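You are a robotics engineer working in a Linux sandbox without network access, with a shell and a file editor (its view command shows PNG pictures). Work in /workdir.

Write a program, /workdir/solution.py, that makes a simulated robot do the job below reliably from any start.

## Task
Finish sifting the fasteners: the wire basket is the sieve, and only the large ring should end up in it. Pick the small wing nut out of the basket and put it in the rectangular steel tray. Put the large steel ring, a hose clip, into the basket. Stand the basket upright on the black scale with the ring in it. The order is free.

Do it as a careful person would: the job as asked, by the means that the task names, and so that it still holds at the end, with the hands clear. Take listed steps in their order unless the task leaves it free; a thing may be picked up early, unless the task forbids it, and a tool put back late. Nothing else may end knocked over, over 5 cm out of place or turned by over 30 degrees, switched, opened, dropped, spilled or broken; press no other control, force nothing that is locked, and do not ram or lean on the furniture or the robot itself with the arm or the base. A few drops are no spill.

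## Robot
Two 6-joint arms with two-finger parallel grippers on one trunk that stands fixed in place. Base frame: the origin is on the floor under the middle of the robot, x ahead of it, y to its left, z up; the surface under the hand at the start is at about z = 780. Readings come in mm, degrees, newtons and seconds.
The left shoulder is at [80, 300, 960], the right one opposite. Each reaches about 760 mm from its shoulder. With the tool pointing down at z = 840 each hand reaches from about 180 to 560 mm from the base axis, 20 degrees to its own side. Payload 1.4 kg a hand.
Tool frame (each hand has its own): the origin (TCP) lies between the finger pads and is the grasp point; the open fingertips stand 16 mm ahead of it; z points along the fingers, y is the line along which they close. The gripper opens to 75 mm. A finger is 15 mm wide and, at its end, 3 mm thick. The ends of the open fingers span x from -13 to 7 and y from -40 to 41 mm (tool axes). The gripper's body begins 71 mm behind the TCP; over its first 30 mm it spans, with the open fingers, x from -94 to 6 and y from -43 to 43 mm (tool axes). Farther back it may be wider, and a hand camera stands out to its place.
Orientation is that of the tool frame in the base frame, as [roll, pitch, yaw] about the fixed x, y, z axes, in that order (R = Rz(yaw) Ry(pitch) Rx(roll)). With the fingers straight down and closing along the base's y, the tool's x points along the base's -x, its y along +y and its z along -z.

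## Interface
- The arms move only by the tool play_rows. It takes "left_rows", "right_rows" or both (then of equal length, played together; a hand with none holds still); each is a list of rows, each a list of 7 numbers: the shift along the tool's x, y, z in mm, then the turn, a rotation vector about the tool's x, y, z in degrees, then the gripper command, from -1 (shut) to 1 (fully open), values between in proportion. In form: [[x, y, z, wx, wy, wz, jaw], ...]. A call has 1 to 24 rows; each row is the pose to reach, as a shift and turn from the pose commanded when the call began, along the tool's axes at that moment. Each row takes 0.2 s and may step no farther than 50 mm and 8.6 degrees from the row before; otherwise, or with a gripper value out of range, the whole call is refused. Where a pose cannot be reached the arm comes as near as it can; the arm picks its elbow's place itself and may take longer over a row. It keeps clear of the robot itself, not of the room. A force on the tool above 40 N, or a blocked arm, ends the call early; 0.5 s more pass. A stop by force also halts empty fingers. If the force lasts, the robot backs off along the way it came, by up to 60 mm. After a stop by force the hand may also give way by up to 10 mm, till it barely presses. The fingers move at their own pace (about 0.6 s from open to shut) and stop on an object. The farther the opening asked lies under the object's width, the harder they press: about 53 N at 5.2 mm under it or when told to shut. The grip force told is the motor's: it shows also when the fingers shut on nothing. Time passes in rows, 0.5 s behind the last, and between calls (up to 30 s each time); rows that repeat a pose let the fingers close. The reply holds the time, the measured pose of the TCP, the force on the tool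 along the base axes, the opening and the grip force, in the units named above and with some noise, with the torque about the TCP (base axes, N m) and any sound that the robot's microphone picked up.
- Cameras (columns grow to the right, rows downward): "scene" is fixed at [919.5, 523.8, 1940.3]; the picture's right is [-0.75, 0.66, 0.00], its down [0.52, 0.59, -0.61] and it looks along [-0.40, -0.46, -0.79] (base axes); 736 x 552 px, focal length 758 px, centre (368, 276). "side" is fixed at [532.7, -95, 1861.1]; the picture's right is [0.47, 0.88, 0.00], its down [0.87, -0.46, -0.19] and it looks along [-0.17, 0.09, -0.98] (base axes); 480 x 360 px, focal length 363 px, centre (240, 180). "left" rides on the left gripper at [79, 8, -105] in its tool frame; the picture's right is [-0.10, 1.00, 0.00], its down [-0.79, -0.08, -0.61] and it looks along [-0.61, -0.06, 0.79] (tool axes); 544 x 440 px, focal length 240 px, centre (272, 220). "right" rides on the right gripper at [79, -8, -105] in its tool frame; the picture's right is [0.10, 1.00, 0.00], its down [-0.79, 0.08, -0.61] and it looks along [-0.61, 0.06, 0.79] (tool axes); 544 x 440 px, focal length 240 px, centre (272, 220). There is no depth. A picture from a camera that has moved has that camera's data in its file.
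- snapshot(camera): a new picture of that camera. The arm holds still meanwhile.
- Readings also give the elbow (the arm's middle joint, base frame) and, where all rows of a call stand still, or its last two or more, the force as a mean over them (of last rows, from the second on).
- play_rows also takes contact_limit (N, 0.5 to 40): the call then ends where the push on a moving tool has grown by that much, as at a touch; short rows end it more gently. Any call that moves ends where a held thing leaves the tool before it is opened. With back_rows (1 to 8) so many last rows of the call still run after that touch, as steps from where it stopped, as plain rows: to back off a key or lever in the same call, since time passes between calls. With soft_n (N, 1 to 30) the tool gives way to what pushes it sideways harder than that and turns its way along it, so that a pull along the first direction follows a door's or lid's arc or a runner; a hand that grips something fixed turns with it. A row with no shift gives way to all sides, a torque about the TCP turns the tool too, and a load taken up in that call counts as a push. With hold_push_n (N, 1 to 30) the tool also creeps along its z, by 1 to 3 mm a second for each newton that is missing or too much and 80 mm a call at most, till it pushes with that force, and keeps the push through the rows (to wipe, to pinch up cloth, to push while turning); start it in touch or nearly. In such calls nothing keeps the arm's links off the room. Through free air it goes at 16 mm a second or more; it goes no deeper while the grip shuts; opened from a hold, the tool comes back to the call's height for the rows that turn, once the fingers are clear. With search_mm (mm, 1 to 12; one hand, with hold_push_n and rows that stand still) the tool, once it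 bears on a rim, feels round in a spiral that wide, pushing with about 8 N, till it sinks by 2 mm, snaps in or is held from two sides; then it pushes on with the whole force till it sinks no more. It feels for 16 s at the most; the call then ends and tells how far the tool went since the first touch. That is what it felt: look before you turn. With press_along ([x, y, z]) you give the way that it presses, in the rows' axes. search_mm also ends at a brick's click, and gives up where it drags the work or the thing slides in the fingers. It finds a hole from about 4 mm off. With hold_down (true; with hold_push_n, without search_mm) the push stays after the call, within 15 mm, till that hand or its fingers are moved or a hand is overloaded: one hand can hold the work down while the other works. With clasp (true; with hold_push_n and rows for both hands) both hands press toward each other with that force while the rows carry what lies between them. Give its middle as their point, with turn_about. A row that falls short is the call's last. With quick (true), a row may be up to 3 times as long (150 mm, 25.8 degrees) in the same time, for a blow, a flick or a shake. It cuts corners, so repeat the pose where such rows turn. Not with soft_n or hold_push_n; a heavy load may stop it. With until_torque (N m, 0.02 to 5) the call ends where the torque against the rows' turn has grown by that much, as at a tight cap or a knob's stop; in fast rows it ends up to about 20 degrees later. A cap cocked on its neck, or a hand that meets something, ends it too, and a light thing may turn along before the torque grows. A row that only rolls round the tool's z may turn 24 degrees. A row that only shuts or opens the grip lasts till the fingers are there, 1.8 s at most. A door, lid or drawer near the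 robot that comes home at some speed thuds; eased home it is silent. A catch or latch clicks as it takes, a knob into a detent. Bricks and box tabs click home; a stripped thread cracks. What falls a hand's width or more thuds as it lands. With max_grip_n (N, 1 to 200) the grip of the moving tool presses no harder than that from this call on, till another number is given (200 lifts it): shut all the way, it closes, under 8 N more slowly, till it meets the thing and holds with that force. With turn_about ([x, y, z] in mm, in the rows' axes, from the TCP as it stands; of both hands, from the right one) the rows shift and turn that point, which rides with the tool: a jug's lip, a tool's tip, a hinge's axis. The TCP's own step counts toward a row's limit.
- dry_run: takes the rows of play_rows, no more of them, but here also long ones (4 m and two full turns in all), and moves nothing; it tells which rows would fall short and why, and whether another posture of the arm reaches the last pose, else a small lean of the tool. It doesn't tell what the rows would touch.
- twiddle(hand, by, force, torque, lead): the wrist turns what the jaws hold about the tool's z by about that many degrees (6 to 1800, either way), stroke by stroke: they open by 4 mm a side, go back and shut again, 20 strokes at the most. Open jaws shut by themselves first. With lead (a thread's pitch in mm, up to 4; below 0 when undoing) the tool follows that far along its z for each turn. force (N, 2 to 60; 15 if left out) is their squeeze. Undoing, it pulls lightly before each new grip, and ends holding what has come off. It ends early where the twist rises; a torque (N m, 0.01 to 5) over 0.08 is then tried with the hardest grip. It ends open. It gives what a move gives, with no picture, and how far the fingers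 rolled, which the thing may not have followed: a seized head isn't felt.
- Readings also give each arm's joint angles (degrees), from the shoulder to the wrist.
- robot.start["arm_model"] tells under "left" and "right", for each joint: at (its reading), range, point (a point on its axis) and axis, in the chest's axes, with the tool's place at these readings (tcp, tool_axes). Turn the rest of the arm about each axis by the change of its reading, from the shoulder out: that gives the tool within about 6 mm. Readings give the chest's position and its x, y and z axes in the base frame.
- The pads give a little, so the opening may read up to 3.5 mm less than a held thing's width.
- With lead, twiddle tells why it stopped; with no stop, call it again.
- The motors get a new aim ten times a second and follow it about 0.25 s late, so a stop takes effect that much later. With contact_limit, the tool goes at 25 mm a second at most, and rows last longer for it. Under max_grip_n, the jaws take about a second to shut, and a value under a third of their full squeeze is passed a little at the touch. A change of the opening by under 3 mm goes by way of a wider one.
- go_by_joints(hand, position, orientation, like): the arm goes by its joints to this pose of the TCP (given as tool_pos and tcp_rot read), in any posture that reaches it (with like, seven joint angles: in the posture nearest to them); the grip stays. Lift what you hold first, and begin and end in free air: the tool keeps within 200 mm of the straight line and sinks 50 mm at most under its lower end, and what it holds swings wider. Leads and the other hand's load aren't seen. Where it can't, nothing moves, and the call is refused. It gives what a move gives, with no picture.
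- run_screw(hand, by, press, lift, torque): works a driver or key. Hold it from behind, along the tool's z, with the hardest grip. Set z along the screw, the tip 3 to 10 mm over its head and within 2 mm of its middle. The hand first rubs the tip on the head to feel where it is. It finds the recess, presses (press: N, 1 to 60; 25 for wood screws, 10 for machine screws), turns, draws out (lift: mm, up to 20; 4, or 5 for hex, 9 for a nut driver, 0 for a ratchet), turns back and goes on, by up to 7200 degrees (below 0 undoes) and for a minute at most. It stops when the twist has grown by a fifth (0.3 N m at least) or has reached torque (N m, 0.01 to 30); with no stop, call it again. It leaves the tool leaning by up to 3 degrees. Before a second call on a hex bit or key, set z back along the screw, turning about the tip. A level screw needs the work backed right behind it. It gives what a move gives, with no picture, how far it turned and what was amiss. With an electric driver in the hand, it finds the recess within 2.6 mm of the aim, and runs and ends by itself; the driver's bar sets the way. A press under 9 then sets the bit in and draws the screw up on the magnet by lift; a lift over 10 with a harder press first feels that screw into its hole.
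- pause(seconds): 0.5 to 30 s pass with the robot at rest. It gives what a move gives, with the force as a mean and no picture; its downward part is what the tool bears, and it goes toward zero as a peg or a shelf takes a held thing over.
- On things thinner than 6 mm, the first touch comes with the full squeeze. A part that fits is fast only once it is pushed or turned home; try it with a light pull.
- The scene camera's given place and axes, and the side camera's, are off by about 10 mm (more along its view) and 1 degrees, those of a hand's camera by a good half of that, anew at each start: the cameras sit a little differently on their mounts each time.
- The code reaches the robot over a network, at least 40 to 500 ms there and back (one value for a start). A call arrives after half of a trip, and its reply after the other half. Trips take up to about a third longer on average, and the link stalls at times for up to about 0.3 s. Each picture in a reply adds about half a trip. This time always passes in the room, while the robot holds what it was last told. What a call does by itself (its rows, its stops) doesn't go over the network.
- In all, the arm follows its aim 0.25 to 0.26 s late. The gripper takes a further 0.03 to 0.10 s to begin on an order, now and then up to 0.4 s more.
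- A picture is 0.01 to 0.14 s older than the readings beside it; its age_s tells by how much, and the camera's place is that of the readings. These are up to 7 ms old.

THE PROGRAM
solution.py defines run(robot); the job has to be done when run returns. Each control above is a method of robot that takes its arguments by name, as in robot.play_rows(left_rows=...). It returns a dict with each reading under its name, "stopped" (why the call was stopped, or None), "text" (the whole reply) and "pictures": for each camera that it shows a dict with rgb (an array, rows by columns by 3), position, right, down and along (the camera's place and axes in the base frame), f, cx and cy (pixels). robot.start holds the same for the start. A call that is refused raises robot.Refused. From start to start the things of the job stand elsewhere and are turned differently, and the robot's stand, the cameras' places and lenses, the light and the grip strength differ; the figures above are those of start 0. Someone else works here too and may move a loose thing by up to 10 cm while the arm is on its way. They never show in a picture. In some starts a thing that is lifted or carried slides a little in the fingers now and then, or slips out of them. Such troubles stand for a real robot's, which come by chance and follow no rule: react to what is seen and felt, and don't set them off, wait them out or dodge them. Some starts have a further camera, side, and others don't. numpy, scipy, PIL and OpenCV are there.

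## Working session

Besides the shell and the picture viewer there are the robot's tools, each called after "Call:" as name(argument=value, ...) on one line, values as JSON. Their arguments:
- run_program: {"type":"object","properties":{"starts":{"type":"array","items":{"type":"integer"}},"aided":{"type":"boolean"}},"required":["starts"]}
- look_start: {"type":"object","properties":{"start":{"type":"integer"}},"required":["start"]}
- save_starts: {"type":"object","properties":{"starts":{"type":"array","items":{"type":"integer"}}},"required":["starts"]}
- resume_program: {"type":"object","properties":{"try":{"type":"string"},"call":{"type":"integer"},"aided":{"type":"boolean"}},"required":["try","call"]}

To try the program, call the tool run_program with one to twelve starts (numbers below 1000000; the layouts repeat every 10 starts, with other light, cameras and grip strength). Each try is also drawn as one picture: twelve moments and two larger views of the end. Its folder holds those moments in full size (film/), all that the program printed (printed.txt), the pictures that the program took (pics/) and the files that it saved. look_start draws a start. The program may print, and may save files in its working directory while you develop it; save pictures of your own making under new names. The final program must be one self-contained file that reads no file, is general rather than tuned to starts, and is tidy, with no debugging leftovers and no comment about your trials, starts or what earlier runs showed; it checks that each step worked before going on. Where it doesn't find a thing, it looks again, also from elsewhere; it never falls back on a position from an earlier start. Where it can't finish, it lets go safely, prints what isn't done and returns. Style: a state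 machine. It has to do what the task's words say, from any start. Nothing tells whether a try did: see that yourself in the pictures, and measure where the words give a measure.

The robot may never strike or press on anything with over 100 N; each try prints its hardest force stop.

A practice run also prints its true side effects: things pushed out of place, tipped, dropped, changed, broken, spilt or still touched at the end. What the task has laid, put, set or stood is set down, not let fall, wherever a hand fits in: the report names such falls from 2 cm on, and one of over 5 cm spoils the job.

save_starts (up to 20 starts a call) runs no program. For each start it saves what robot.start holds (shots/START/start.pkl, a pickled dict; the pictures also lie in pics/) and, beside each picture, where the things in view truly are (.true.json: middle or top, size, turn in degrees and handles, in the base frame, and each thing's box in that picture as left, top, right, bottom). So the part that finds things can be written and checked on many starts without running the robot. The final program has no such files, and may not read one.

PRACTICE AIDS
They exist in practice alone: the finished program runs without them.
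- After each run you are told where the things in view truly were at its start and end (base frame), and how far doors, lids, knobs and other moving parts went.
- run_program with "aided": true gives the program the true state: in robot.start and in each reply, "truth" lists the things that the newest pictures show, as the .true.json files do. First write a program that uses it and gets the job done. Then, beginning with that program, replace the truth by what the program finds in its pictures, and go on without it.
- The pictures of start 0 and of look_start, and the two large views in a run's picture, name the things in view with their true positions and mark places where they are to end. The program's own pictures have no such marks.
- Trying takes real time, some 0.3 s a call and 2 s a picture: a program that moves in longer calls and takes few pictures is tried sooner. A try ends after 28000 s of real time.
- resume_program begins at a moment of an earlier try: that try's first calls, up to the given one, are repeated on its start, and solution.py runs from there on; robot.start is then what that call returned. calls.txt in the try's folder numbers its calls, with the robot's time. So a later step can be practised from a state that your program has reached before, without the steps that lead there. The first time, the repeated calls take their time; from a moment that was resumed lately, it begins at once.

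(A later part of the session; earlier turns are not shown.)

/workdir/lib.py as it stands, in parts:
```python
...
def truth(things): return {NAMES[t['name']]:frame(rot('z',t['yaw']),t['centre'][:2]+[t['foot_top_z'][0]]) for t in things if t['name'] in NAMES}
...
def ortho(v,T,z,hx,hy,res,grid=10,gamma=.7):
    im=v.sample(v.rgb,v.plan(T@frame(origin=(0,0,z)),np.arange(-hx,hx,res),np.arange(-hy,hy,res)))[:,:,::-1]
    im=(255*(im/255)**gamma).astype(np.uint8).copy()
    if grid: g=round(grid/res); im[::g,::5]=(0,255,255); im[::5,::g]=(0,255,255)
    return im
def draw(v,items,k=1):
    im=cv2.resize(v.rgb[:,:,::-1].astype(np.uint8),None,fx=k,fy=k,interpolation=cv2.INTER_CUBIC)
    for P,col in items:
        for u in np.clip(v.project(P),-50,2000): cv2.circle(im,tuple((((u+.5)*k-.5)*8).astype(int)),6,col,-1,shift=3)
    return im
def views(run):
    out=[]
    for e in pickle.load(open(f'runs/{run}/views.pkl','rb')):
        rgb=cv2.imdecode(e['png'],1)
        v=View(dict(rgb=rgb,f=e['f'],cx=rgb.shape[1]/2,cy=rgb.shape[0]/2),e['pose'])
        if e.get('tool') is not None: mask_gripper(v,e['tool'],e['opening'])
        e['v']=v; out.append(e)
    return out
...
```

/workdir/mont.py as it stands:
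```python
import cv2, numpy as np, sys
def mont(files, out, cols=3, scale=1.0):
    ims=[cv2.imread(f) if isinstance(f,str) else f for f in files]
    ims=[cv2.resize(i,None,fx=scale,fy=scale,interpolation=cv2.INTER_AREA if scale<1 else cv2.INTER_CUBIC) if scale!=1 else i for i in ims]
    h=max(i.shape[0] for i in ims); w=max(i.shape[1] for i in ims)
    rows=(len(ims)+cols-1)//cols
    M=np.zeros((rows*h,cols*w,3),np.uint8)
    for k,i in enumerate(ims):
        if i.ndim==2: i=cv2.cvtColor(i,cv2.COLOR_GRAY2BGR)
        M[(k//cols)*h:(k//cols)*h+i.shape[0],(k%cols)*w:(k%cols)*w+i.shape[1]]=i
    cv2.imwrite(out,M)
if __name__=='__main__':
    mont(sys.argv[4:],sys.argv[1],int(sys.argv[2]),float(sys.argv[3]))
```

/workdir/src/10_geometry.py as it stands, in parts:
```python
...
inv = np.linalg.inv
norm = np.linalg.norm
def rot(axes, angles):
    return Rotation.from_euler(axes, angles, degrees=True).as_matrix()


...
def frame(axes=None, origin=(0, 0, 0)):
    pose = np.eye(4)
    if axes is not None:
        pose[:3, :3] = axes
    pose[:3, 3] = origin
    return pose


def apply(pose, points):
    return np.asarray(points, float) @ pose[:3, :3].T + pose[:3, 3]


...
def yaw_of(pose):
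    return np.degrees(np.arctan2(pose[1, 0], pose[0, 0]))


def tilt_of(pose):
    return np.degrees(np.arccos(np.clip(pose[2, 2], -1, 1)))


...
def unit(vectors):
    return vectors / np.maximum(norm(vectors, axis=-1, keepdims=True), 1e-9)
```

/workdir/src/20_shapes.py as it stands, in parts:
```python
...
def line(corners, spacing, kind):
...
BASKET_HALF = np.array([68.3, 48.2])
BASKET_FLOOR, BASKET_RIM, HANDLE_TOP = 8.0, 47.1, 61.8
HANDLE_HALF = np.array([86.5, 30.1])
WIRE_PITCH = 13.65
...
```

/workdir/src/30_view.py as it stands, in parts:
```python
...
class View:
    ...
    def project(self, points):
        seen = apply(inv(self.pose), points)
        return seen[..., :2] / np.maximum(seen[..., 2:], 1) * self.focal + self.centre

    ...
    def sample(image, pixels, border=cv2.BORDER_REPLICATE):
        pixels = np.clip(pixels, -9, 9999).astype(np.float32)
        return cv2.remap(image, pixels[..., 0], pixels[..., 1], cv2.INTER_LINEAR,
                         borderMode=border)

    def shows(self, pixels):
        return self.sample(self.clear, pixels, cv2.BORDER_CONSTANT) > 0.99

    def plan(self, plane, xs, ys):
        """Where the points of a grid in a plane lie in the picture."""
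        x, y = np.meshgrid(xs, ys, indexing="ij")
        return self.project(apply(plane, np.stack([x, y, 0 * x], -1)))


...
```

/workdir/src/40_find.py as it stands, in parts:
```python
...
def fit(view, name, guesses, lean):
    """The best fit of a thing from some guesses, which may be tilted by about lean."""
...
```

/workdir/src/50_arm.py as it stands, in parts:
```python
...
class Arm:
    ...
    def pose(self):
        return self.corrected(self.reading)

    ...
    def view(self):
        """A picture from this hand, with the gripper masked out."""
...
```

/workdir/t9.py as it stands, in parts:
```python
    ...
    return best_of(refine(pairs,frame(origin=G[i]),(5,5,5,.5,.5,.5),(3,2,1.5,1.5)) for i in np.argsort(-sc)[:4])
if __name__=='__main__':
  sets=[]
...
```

View /workdir/view/a.png

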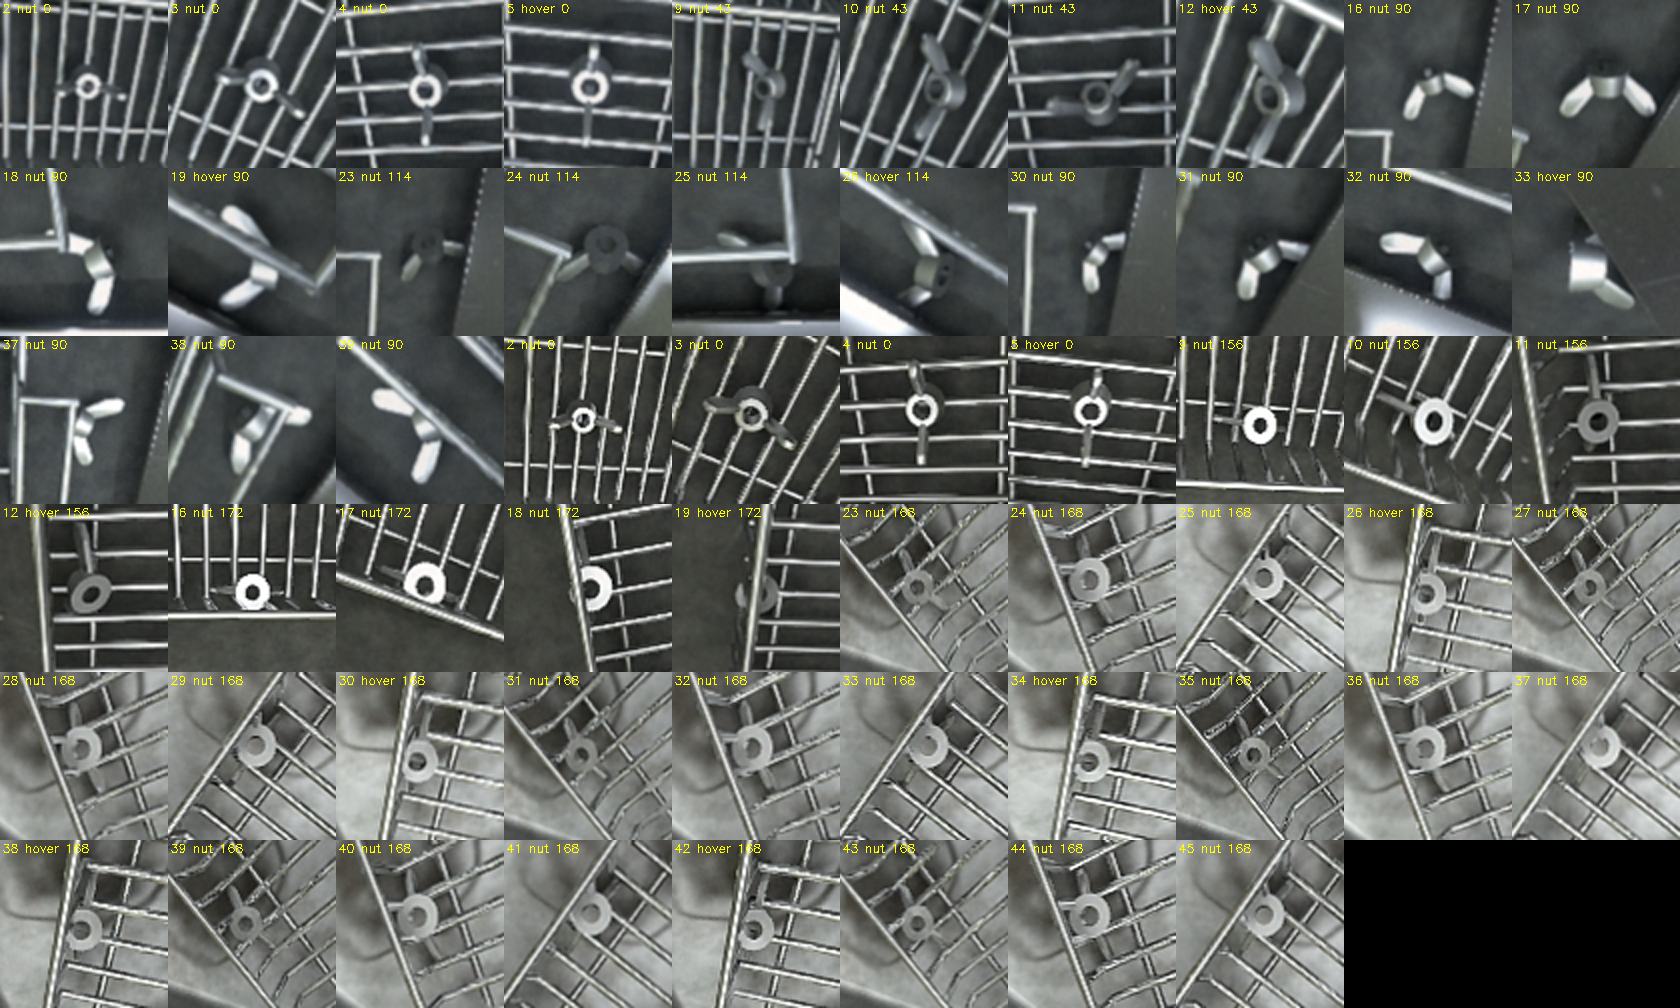

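View /workdir/start0/pics/000_scene.png

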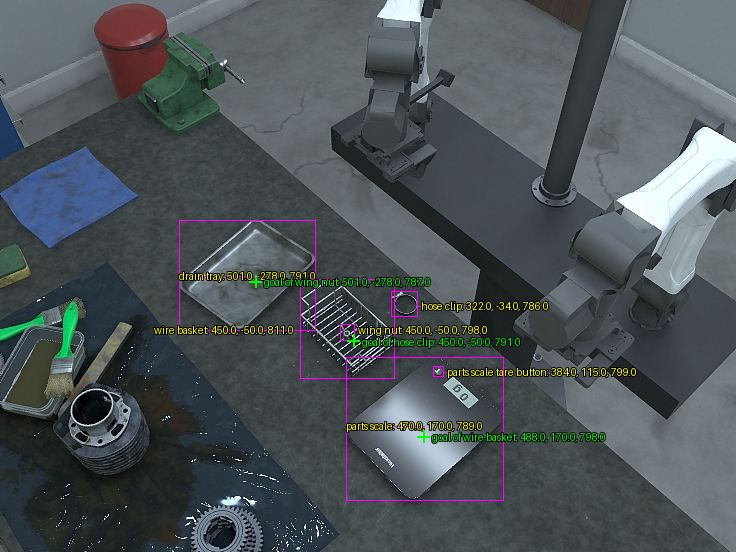

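```bash
cd /workdir && cat > t10.py <<'EOF'
from lib import *
A=views('008_start4'); Bv=views('008_start12')
ims=[]
for e,z in ((A[17],787),(A[16],787),(A[32],787),(A[5],798),(Bv[5],798),(Bv[10],802),(A[12],795),(A[3],798)):
    t=e['truth']['wing nut']; T=frame(rot('z',t['yaw']),t['centre'][:2]+[z]); print(t)
    ims.append(ortho(e['v'],T,0,30,30,.15,grid=6))
mont(ims,'view/a.png',4)
ims=[e['v'].rgb[:,:,::-1].astype(np.uint8)*(0.6+0.4*e['v'].clear[...,None]) for e in (A[2],A[5],A[6],A[7],A[8],Bv[7])]
mont([i.astype(np.uint8) for i in ims],'view/b.png',3)
EOF
rm -f view/a.png view/b.png; python t10.py
```

```text
{'name': 'wing nut', 'centre': [426.0, 66.0, 786.0], 'size': [38.0, 12.0, 19.0], 'yaw': 115.0, 'tilt': 90, 'foot_top_z': [780.0, 792.0]}
{'name': 'wing nut', 'centre': [426.0, 66.0, 786.0], 'size': [38.0, 12.0, 19.0], 'yaw': 115.0, 'tilt': 90, 'foot_top_z': [780.0, 792.0]}
{'name': 'wing nut', 'centre': [467.0, 78.0, 786.0], 'size': [38.0, 12.0, 19.0], 'yaw': 147.0, 'tilt': 90, 'foot_top_z': [780.0, 792.0]}
{'name': 'wing nut', 'centre': [450.0, -50.0, 798.0], 'size': [38.0, 12.0, 19.0], 'yaw': -90.0, 'tilt': 0, 'foot_top_z': [788.0, 807.0]}
{'name': 'wing nut', 'centre': [400.0, 0.0, 798.0], 'size': [38.0, 12.0, 19.0], 'yaw': -90.0, 'tilt': 0, 'foot_top_z': [788.0, 807.0]}
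{'name': 'wing nut', 'centre': [435.0, -19.0, 791.0], 'size': [38.0, 12.0, 19.0], 'yaw': -98.0, 'tilt': 156, 'foot_top_z': [778.0, 804.0]}
{'name': 'wing nut', 'centre': [447.0, -18.0, 794.0], 'size': [38.0, 12.0, 19.0], 'yaw': -162.0, 'tilt': 43, 'foot_top_z': [778.0, 810.0]}
{'name': 'wing nut', 'centre': [450.0, -50.0, 798.0], 'size': [38.0, 12.0, 19.0], 'yaw': -90.0, 'tilt': 0, 'foot_top_z': [788.0, 807.0]}
```

View /workdir/view/a.png

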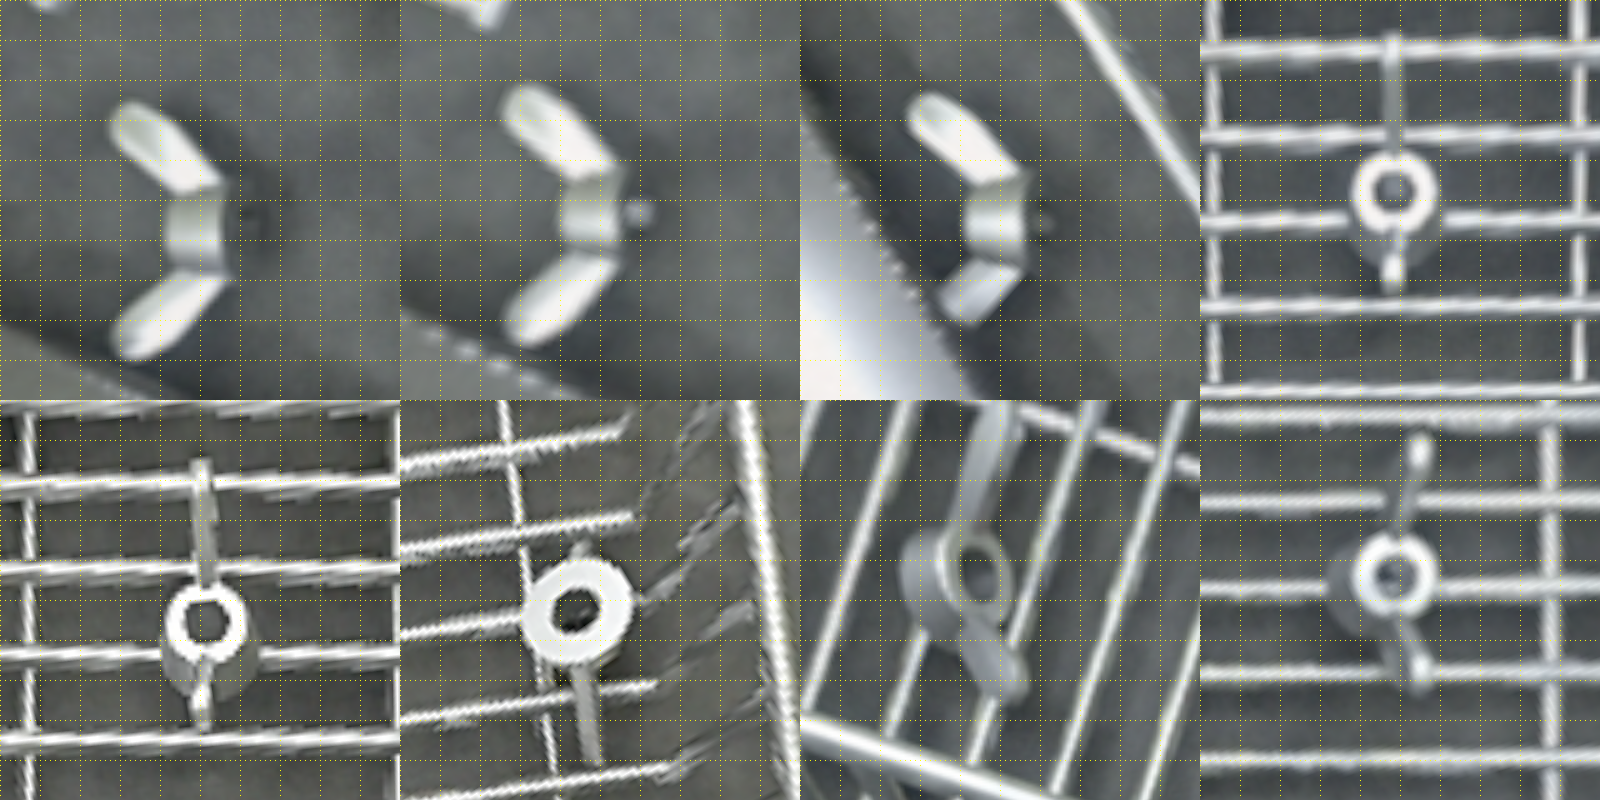

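View /workdir/view/b.png

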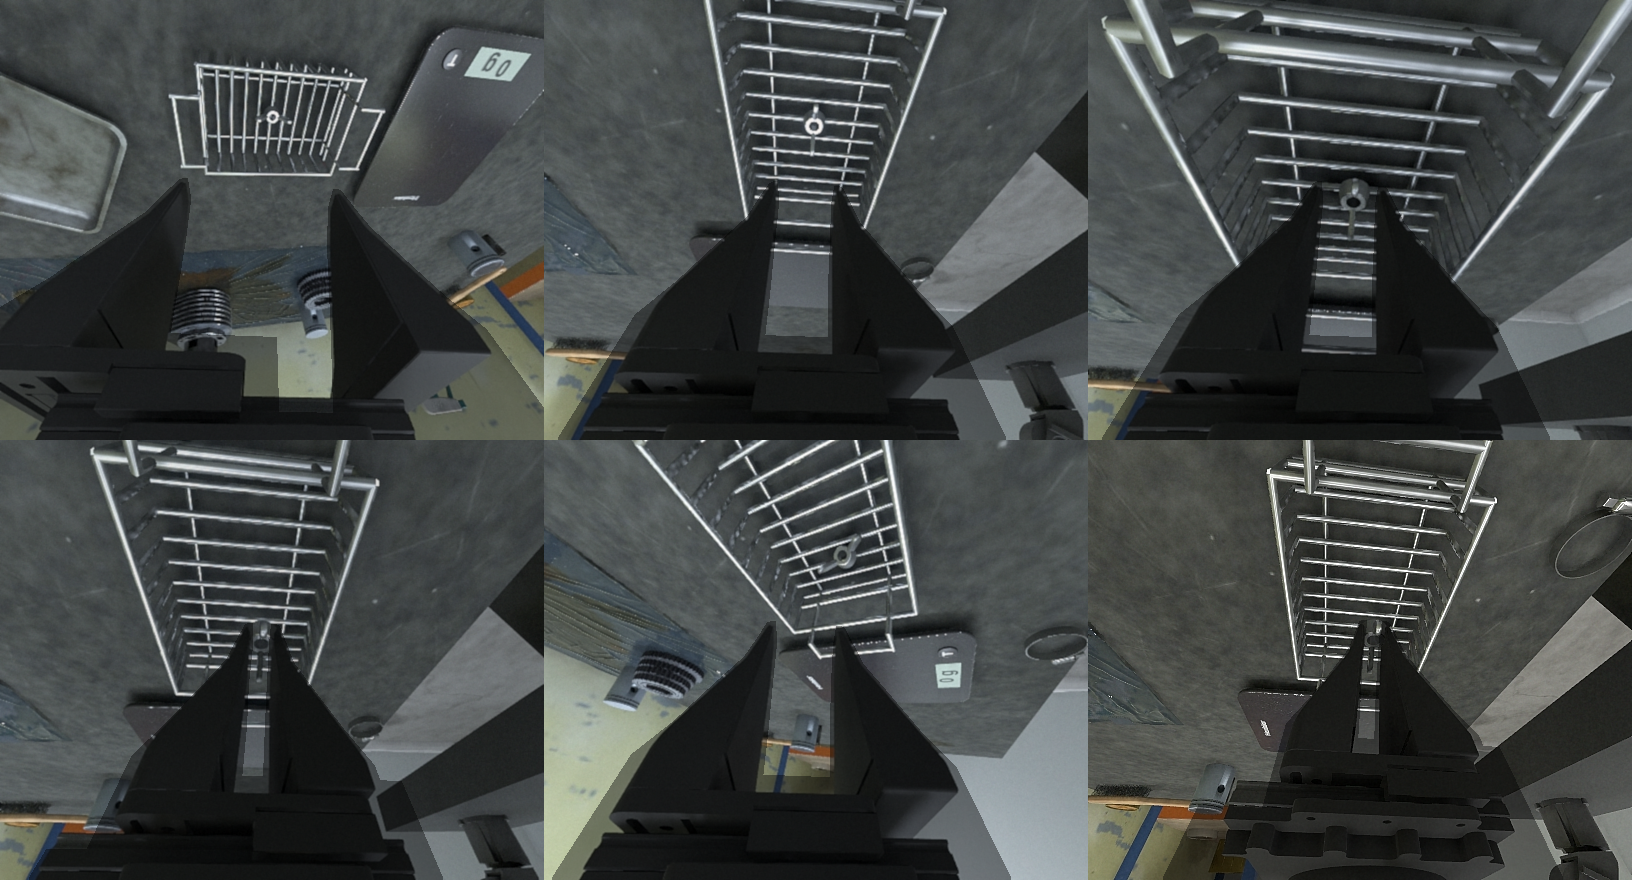

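```bash
cd /workdir && cat > t10.py <<'EOF'
from lib import *
A=views('008_start4'); Bv=views('008_start12')
def wires():
    (a, b), (u, v) = BASKET_HALF, HANDLE_HALF
    W=[[(a,b,BASKET_RIM),(-a,b,BASKET_RIM),(-a,-b,BASKET_RIM)]]
    W+=[[(x,0,6.8),(x,38,6.8),(x,46,15),(x,46,BASKET_RIM)] for x in np.arange(-5,6)*WIRE_PITCH]
    W+=[[(0,s*v,2.9),(62,s*v,2.9),(70,s*v,11),(70,s*v,HANDLE_TOP),(u,s*v,HANDLE_TOP),(u,0,HANDLE_TOP)] for s in(-1,1)]
    W+=[[(a,-b,z),(a,b,z)] for z in (20,34)]
    return [np.array(w)*(s,s,1) for w in W for s in(-1,1)]
ims=[]
for e in (A[3],A[5],A[6],Bv[3]):
    t=e['truth']['wire basket']; T=frame(rot('z',t['yaw']),t['centre'][:2]+[780]); s=fit(e['v'],'basket',[T],1); print(s.score)
    P=np.array([r[:3] for w in wires() for r in line(w,4,0)])
    v=e['v']; v.rgb=255*(v.rgb/255)**.7
    ims.append(draw(v,[(apply(s.pose,P),(0,0,255))],2)[:520,140:940])
mont(ims,'view/a.png',2)
EOF
rm -f view/a.png view/b.png; python t10.py
```

```text
0.836358950527571
0.8877966695002325
0.5679389796594475
0.86365614107654
```

View /workdir/view/a.png

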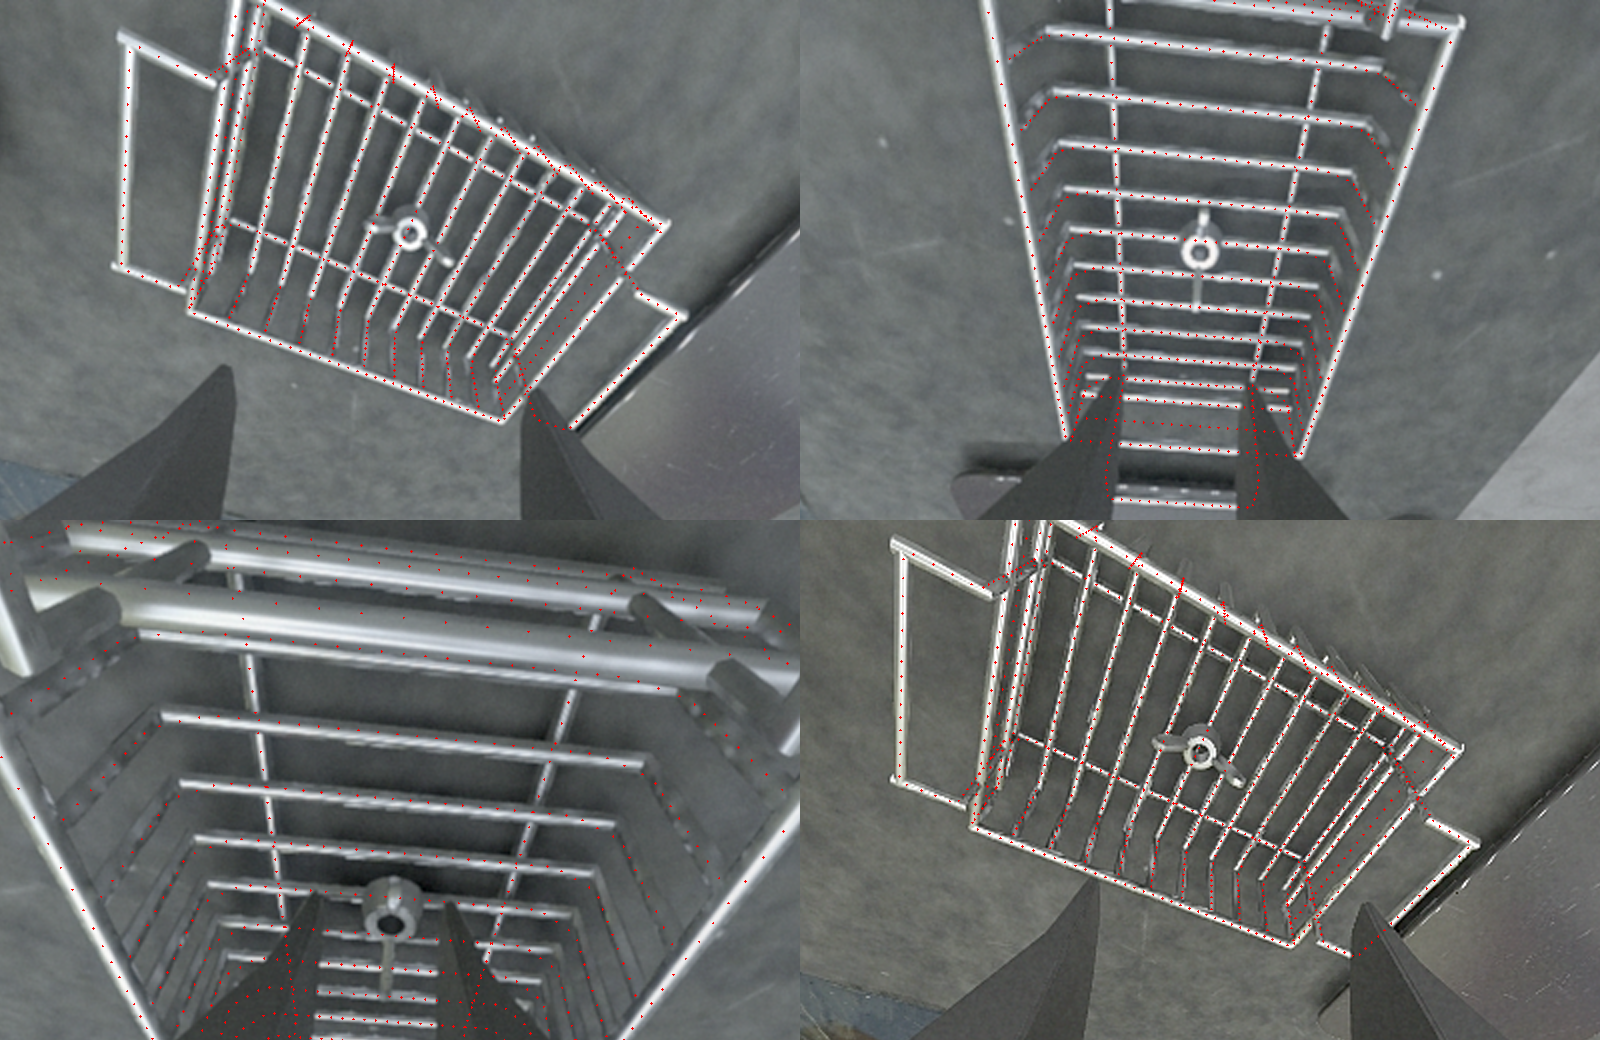

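```bash
cd /workdir && cat > t10.py <<'EOF'
from lib import *
A=views('008_start4'); Bv=views('008_start12')
S=[]
for e in A[2:14]+Bv[2:13]:
    t=e['truth']['wire basket']; T=frame(rot('z',t['yaw']),t['centre'][:2]+[780]); s=fit(e['v'],'basket',[T],1)
    if s.score>.55: S.append((e['v'],s.pose))
print(len(S))
xs=np.arange(30,95,.25); zs=np.arange(70,-5,-.25)
X,Z=np.meshgrid(xs,zs)
def sect(f,ts,absd=False):
    acc=0;n=0
    for v,T in S:
        D=v.log-cv2.medianBlur((v.log*40).astype(np.uint8),31)/40
        D=np.tanh((abs(D)/.15 if absd else D/.5)).astype(np.float32)
        for t in ts:
            for s in(-1,1):
                u=v.project(apply(T,f(t,s))); w=v.shows(u); acc=acc+v.sample(D,u)*w; n=n+w
    im=cv2.cvtColor((np.clip(acc/n,0,1)*255).astype(np.uint8),cv2.COLOR_GRAY2BGR); im=cv2.resize(im,None,fx=2,fy=2); im[::80,::4]=(0,255,255); im[::4,::80]=(0,255,255); return im
mont([sect(lambda t,s:np.stack([s*X,0*X+t,Z],-1),(-20,0,20)),sect(lambda t,s:np.stack([s*X,0*X+t,Z],-1),(-30.1,30.1),1),sect(lambda t,s:np.stack([0*X+t,s*X,Z],-1),np.arange(-3,4)*WIRE_PITCH,1)],'view/a.png',3)
EOF
rm -f view/a.png view/b.png; python t10.py
```

```text
21
```

View /workdir/view/a.png

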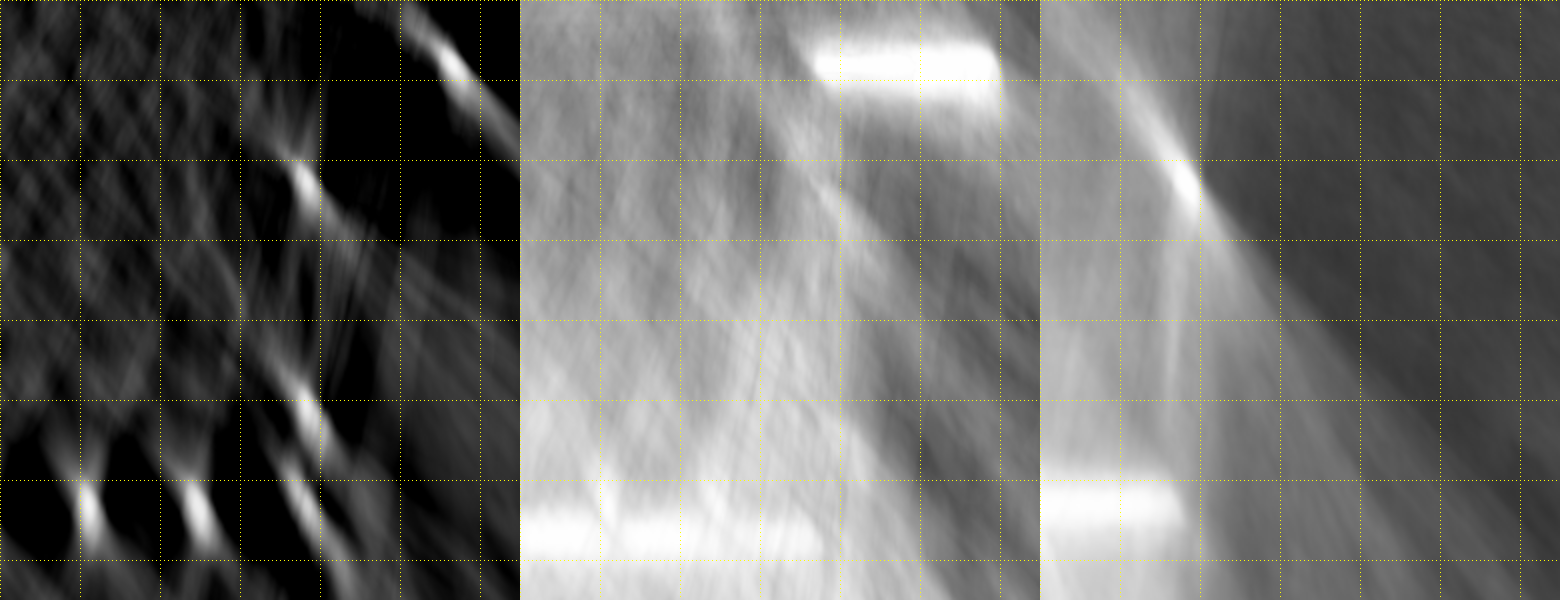

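```bash
cd /workdir && cat > src/45_nut.py <<'EOF'
# ---------------------------------------------------------------- the wing nut
# It may lie any way up and mirrors its surroundings, so it is recognised by the run of its
# edges alone. Its frame lies in the middle of the hub, with x along the wings.

NUT_CELL, NUT_CELLS = 1.0, 23


def basket_wires():
    (a, b), (u, v) = BASKET_HALF, HANDLE_HALF
    wires = [[(a, b, BASKET_RIM), (-a, b, BASKET_RIM), (-a, -b, BASKET_RIM)],
             [(a, -b, 18.5), (a, b, 18.5)], [(u, -v, HANDLE_TOP), (u, v, HANDLE_TOP)]]
    wires += [[(0, y, 2.9), (a, y, 2.9), (a, y, HANDLE_TOP), (u, y, HANDLE_TOP)] for y in (-v, v)]
    wires += [[(x, 0, 6.8), (x, 47, 6.8), (x, 47, BASKET_RIM)] for x in np.arange(-5, 6) * WIRE_PITCH]
    return [np.multiply(wire, (s, s, 1)) for wire in wires for s in (-1, 1)]


def edge_field(image, sigma, knee):
    """Edges as complex numbers: twice their angle, and a size that levels off at 1."""
    slope = sum(part * ndimage.gaussian_filter(image, sigma, order)
                for part, order in ((1, (1, 0)), (1j, (0, 1))))
    return slope ** 2 / (abs(slope) ** 2 + knee ** 2)


def nut_edges(axes):
    """The edges of the nut with these axes, as seen from along z."""
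    angles = np.linspace(0, 2 * np.pi, 20, endpoint=False)

    def circle(radius, z):
        return np.transpose([radius * np.cos(angles), radius * np.sin(angles), z + 0 * angles])

    wing = np.array([(x, y, z) for y in (-1.5, 1.5) for x, z in
                     ((7.5, -4.3), (14, 1), (18.5, 7), (19, 10), (17, 12.3), (14, 12.3), (6.3, 4.3))])
    far, near = sorted((wing, wing * (-1, 1, 1)), key=lambda part: part.mean(0) @ axes[2])
    top, base = circle(6.3, 4.3), circle(7.8, -4.3)
    face = top if axes[2, 2] > 0 else base
    parts = [(far, 1), (np.vstack([top, base]), 2), (face, 3), (circle(3.3, face[0, 2]), 4), (near, 1)]
    if abs(axes[2, 2]) > abs(axes[2, 0]):
        parts.sort(key=lambda part: (part[1] == 1) * axes[2, 2])
    fine = 3
    image = np.zeros(((2 * NUT_CELLS + 1) * fine,) * 2, np.uint8)
    for points, label in parts:
        pixels = ((points @ axes.T)[:, 1::-1] / NUT_CELL + NUT_CELLS + 0.5) * fine - 0.5
        cv2.fillConvexPoly(image, cv2.convexHull(pixels.round().astype(np.int32)), label)
    field = sum(edge_field(cv2.resize(np.float32(image == label), None, fx=1 / fine, fy=1 / fine,
                                      interpolation=cv2.INTER_AREA), 0.7, 1) for label in range(5))
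    return field / abs(field).sum()
EOF
cat > t11.py <<'EOF'
from lib import *
t0=time.time()
AX=[]
for tilt in range(0,181,18):
    n=max(1,round(10*np.sin(np.radians(tilt))))
    for spin in np.arange(n)*180/n:
        for az in range(0,360 if 0<tilt<180 else 180,12): AX.append(rot('ZXZ',(az,tilt,spin)))
AX=np.array(AX); TM=np.array([nut_edges(a).ravel() for a in AX]).astype(np.complex64).view(np.float32); print(TM.shape,time.time()-t0)
def patch(v,spot,B,reach,sig,knee):
    z=unit(v.pose[:3,3]-spot); x=unit(np.cross([0,1,0],z)); plane=frame(np.transpose([x,np.cross(z,x),z]),spot)
    g=np.arange(-reach-NUT_CELLS,reach+NUT_CELLS+1)*NUT_CELL; px=v.plan(plane,g,g)
    F=edge_field(v.sample(v.log,px),sig,knee)*v.shows(px)
    cam=v.pose[:3,3]
    for w in basket_wires():
        P=apply(inv(plane)@B,w); d=norm(cam-spot); P=P[:,:2]*d/np.maximum(d-P[:,2:],20)/NUT_CELL+reach+NUT_CELLS
        for a,b in zip(P,P[1:]):
            m=cv2.line(np.zeros(F.shape,np.uint8),*(tuple((p[::-1]*8).round().astype(int)) for p in(a,b)),1,7,shift=3)>0
            n=complex(*unit(b-a))**2
            F[m&((F*np.conj(n)).real<-.7*abs(F))]=0
    return plane,F,v.sample(v.rgb,px)
def match(v,spot,B,reach=25,sig=.9,knee=.03):
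    plane,F,rgb=patch(v,spot,B,reach,sig,knee); n=2*NUT_CELLS+1
    W=np.lib.stride_tricks.sliding_window_view(F.astype(np.complex64),(n,n)).reshape(-1,n*n).view(np.float32)
    S=(TM@W.T).reshape(len(TM),2*reach+1,-1); k,i,j=np.unravel_index(S.argmax(),S.shape)
    M=S.max(0); M2=M.copy(); M2[max(i-14,0):i+15,max(j-14,0):j+15]=0
    im=cv2.resize((255*(rgb[:,:,::-1]/255)**.7).astype(np.uint8),None,fx=2,fy=2,interpolation=cv2.INTER_CUBIC)
    E=np.zeros(F.shape,np.float32); E[i:i+n,j:j+n]=abs(TM[k].view(np.complex64)).reshape(n,n); E=cv2.resize(E/E.max(),None,fx=2,fy=2,interpolation=cv2.INTER_CUBIC)
    im[...,2]=np.where(E>.45,255,im[...,2])
    return plane@frame(AX[k],((i-reach)*NUT_CELL,(j-reach)*NUT_CELL,0)),S.max(),M2.max(),im
if __name__=='__main__':
  ims=[]
  for run in ('008_start4','008_start12'):
    for i,e in enumerate(views(run)[:40 if run[-1]=='4' else 27]):
        t=e['truth']['wing nut']
        if e['tag'] in('nut','hover'):
            b=e['truth']['wire basket']; T=frame(rot('z',b['yaw']),b['centre'][:2]+[b['centre'][2]-31]); s=fit(e['v'],'basket',[T],3)
            P,sc,s2,im=match(e['v'],np.array(t['centre']),s.pose)
            cv2.putText(im,f"{sc:.2f} {s2:.2f} t{t['tilt']:.0f}/{tilt_of(P):.0f} y{(yaw_of(P)-t['yaw']+90)%180-90:.0f}",(2,12),0,.42,(0,255,255)); ims.append(im)
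  print(time.time()-t0)
  mont(ims,'view/a.png',8)
EOF
rm -f view/a.png; python t11.py
```

```text
(1950, 4418) 1.3176515102386475
10.744885683059692
```

View /workdir/view/a.png

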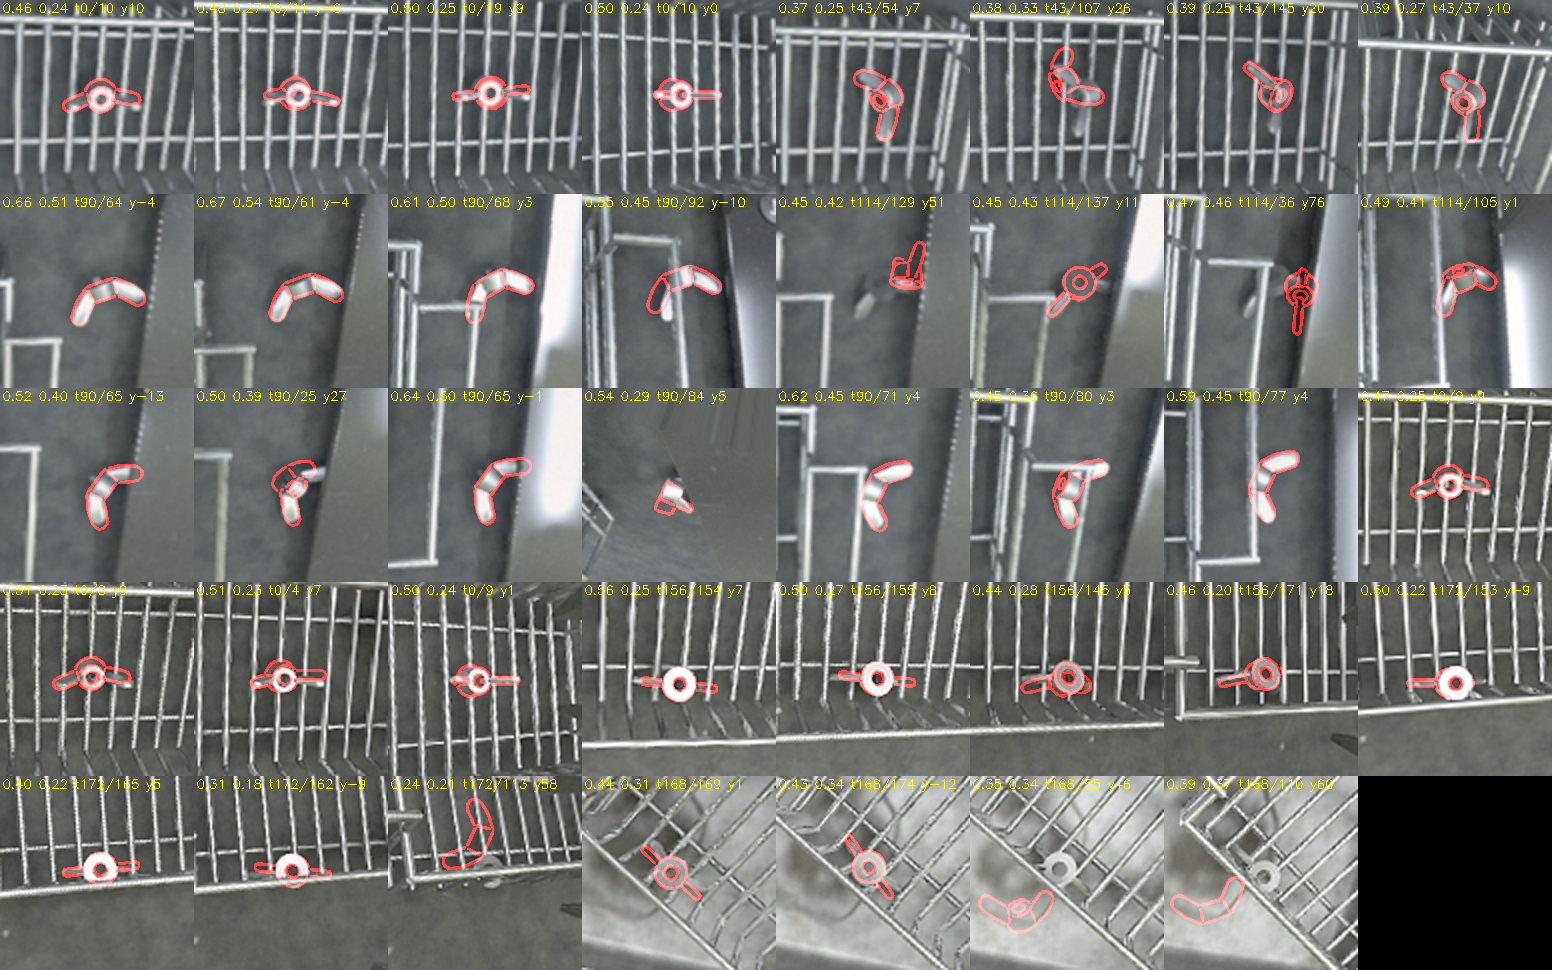

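```bash
cd /workdir && python - <<'EOF'
s=open('src/45_nut.py').read()
s=s.replace("    return field / abs(field).sum()\n","    return field / np.sqrt(abs(field).sum())\n")
open('src/45_nut.py','w').write(s)
EOF
cat > t12.py <<'EOF'
from t11 import *
import t11
TC=TM.view(np.complex64); L=abs(TC).sum(1); print(np.percentile(L,[0,50,100]))
cases=[]
for run in ('008_start4','008_start12'):
    for i,e in enumerate(views(run)[:40 if run[-1]=='4' else 27]):
        t=e['truth']['wing nut']
        if e['tag'] in('nut','hover') and not (run[-1]=='4' and i==33):
            b=e['truth']['wire basket']; T=frame(rot('z',b['yaw']),b['centre'][:2]+[b['centre'][2]-31]); s=fit(e['v'],'basket',[T],3)
            cases.append(('up' if t['tilt']==0 else 'nut',e['v'],np.array(t['centre']),s.pose,8))
            Y=truth(e['truth'].values())['tray']
            for nm,p in (('tray',apply(Y,(30,20,6))),('tray',apply(Y,(-30,-20,6))),('bask',apply(T,(-42,0,12))),('bench',apply(T,(0,110,6)))):
                if norm(p-t['centre'])>(41 if nm=='bask' else 60) and e['v'].shows(e['v'].project(p[None,None])).all(): cases.append((nm,e['v'],p,s.pose,12 if nm=='bask' else 22))
n=2*NUT_CELLS+1
for sig,knee,pw,hp in [(.9,.03,0,0),(.9,.03,1,0),(.7,.03,0,0),(.9,.05,0,0),(.7,.05,0,0),(.7,.08,0,0),(.7,.05,0,4),(.7,.03,0,4),(.7,.05,-.5,4),(.7,.05,0,7)]:
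    R={}
    for nm,v,p,B,reach in cases:
        plane,F,rgb=patch(v,p,B,reach,sig,knee)
        if hp: F=F-ndimage.gaussian_filter(F,hp)
        W=np.lib.stride_tricks.sliding_window_view(F.astype(np.complex64),(n,n)).reshape(-1,n*n).view(np.float32)
        R.setdefault(nm,[]).append(((TM@W.T).max(1)/np.median(L)*(np.median(L)/L)**pw).max())
    print(sig,knee,pw,hp,' '.join(f"{k}{np.percentile(r,[0,25,50] if k in('up','nut') else [50,100]).round(2)}" for k,r in R.items()))
EOF
python t12.py
```

```text
(1950, 4418) 1.3475401401519775
[6.50354958 8.51575327 9.38228607]
0.9 0.03 0 0 up[0.49 0.5  0.51] tray[0.21 0.21] bask[0.17 0.31] bench[0.19 0.37] nut[0.2  0.4  0.45]
0.9 0.03 1 0 up[0.46 0.48 0.5 ] tray[0.24 0.24] bask[0.19 0.3 ] bench[0.22 0.41] nut[0.2  0.39 0.45]
0.7 0.03 0 0 up[0.5  0.51 0.52] tray[0.22 0.22] bask[0.18 0.31] bench[0.19 0.36] nut[0.2  0.4  0.45]
0.9 0.05 0 0 up[0.47 0.48 0.49] tray[0.13 0.13] bask[0.13 0.3 ] bench[0.12 0.33] nut[0.18 0.38 0.43]
0.7 0.05 0 0 up[0.48 0.49 0.5 ] tray[0.14 0.14] bask[0.14 0.3 ] bench[0.13 0.31] nut[0.18 0.38 0.41]
0.7 0.08 0 0 up[0.45 0.46 0.47] tray[0.08 0.08] bask[0.12 0.28] bench[0.08 0.28] nut[0.16 0.34 0.38]
0.7 0.05 0 4 up[0.38 0.39 0.4 ] tray[0.11 0.11] bask[0.11 0.2 ] bench[0.1  0.19] nut[0.15 0.31 0.34]
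0.7 0.03 0 4 up[0.39 0.41 0.41] tray[0.17 0.17] bask[0.14 0.21] bench[0.16 0.21] nut[0.16 0.33 0.36]
0.7 0.05 -0.5 4 up[0.38 0.41 0.41] tray[0.12 0.12] bask[0.1 0.2] bench[0.1  0.19] nut[0.15 0.31 0.35]
0.7 0.05 0 7 up[0.44 0.46 0.47] tray[0.13 0.13] bask[0.12 0.23] bench[0.11 0.23] nut[0.17 0.35 0.38]
```

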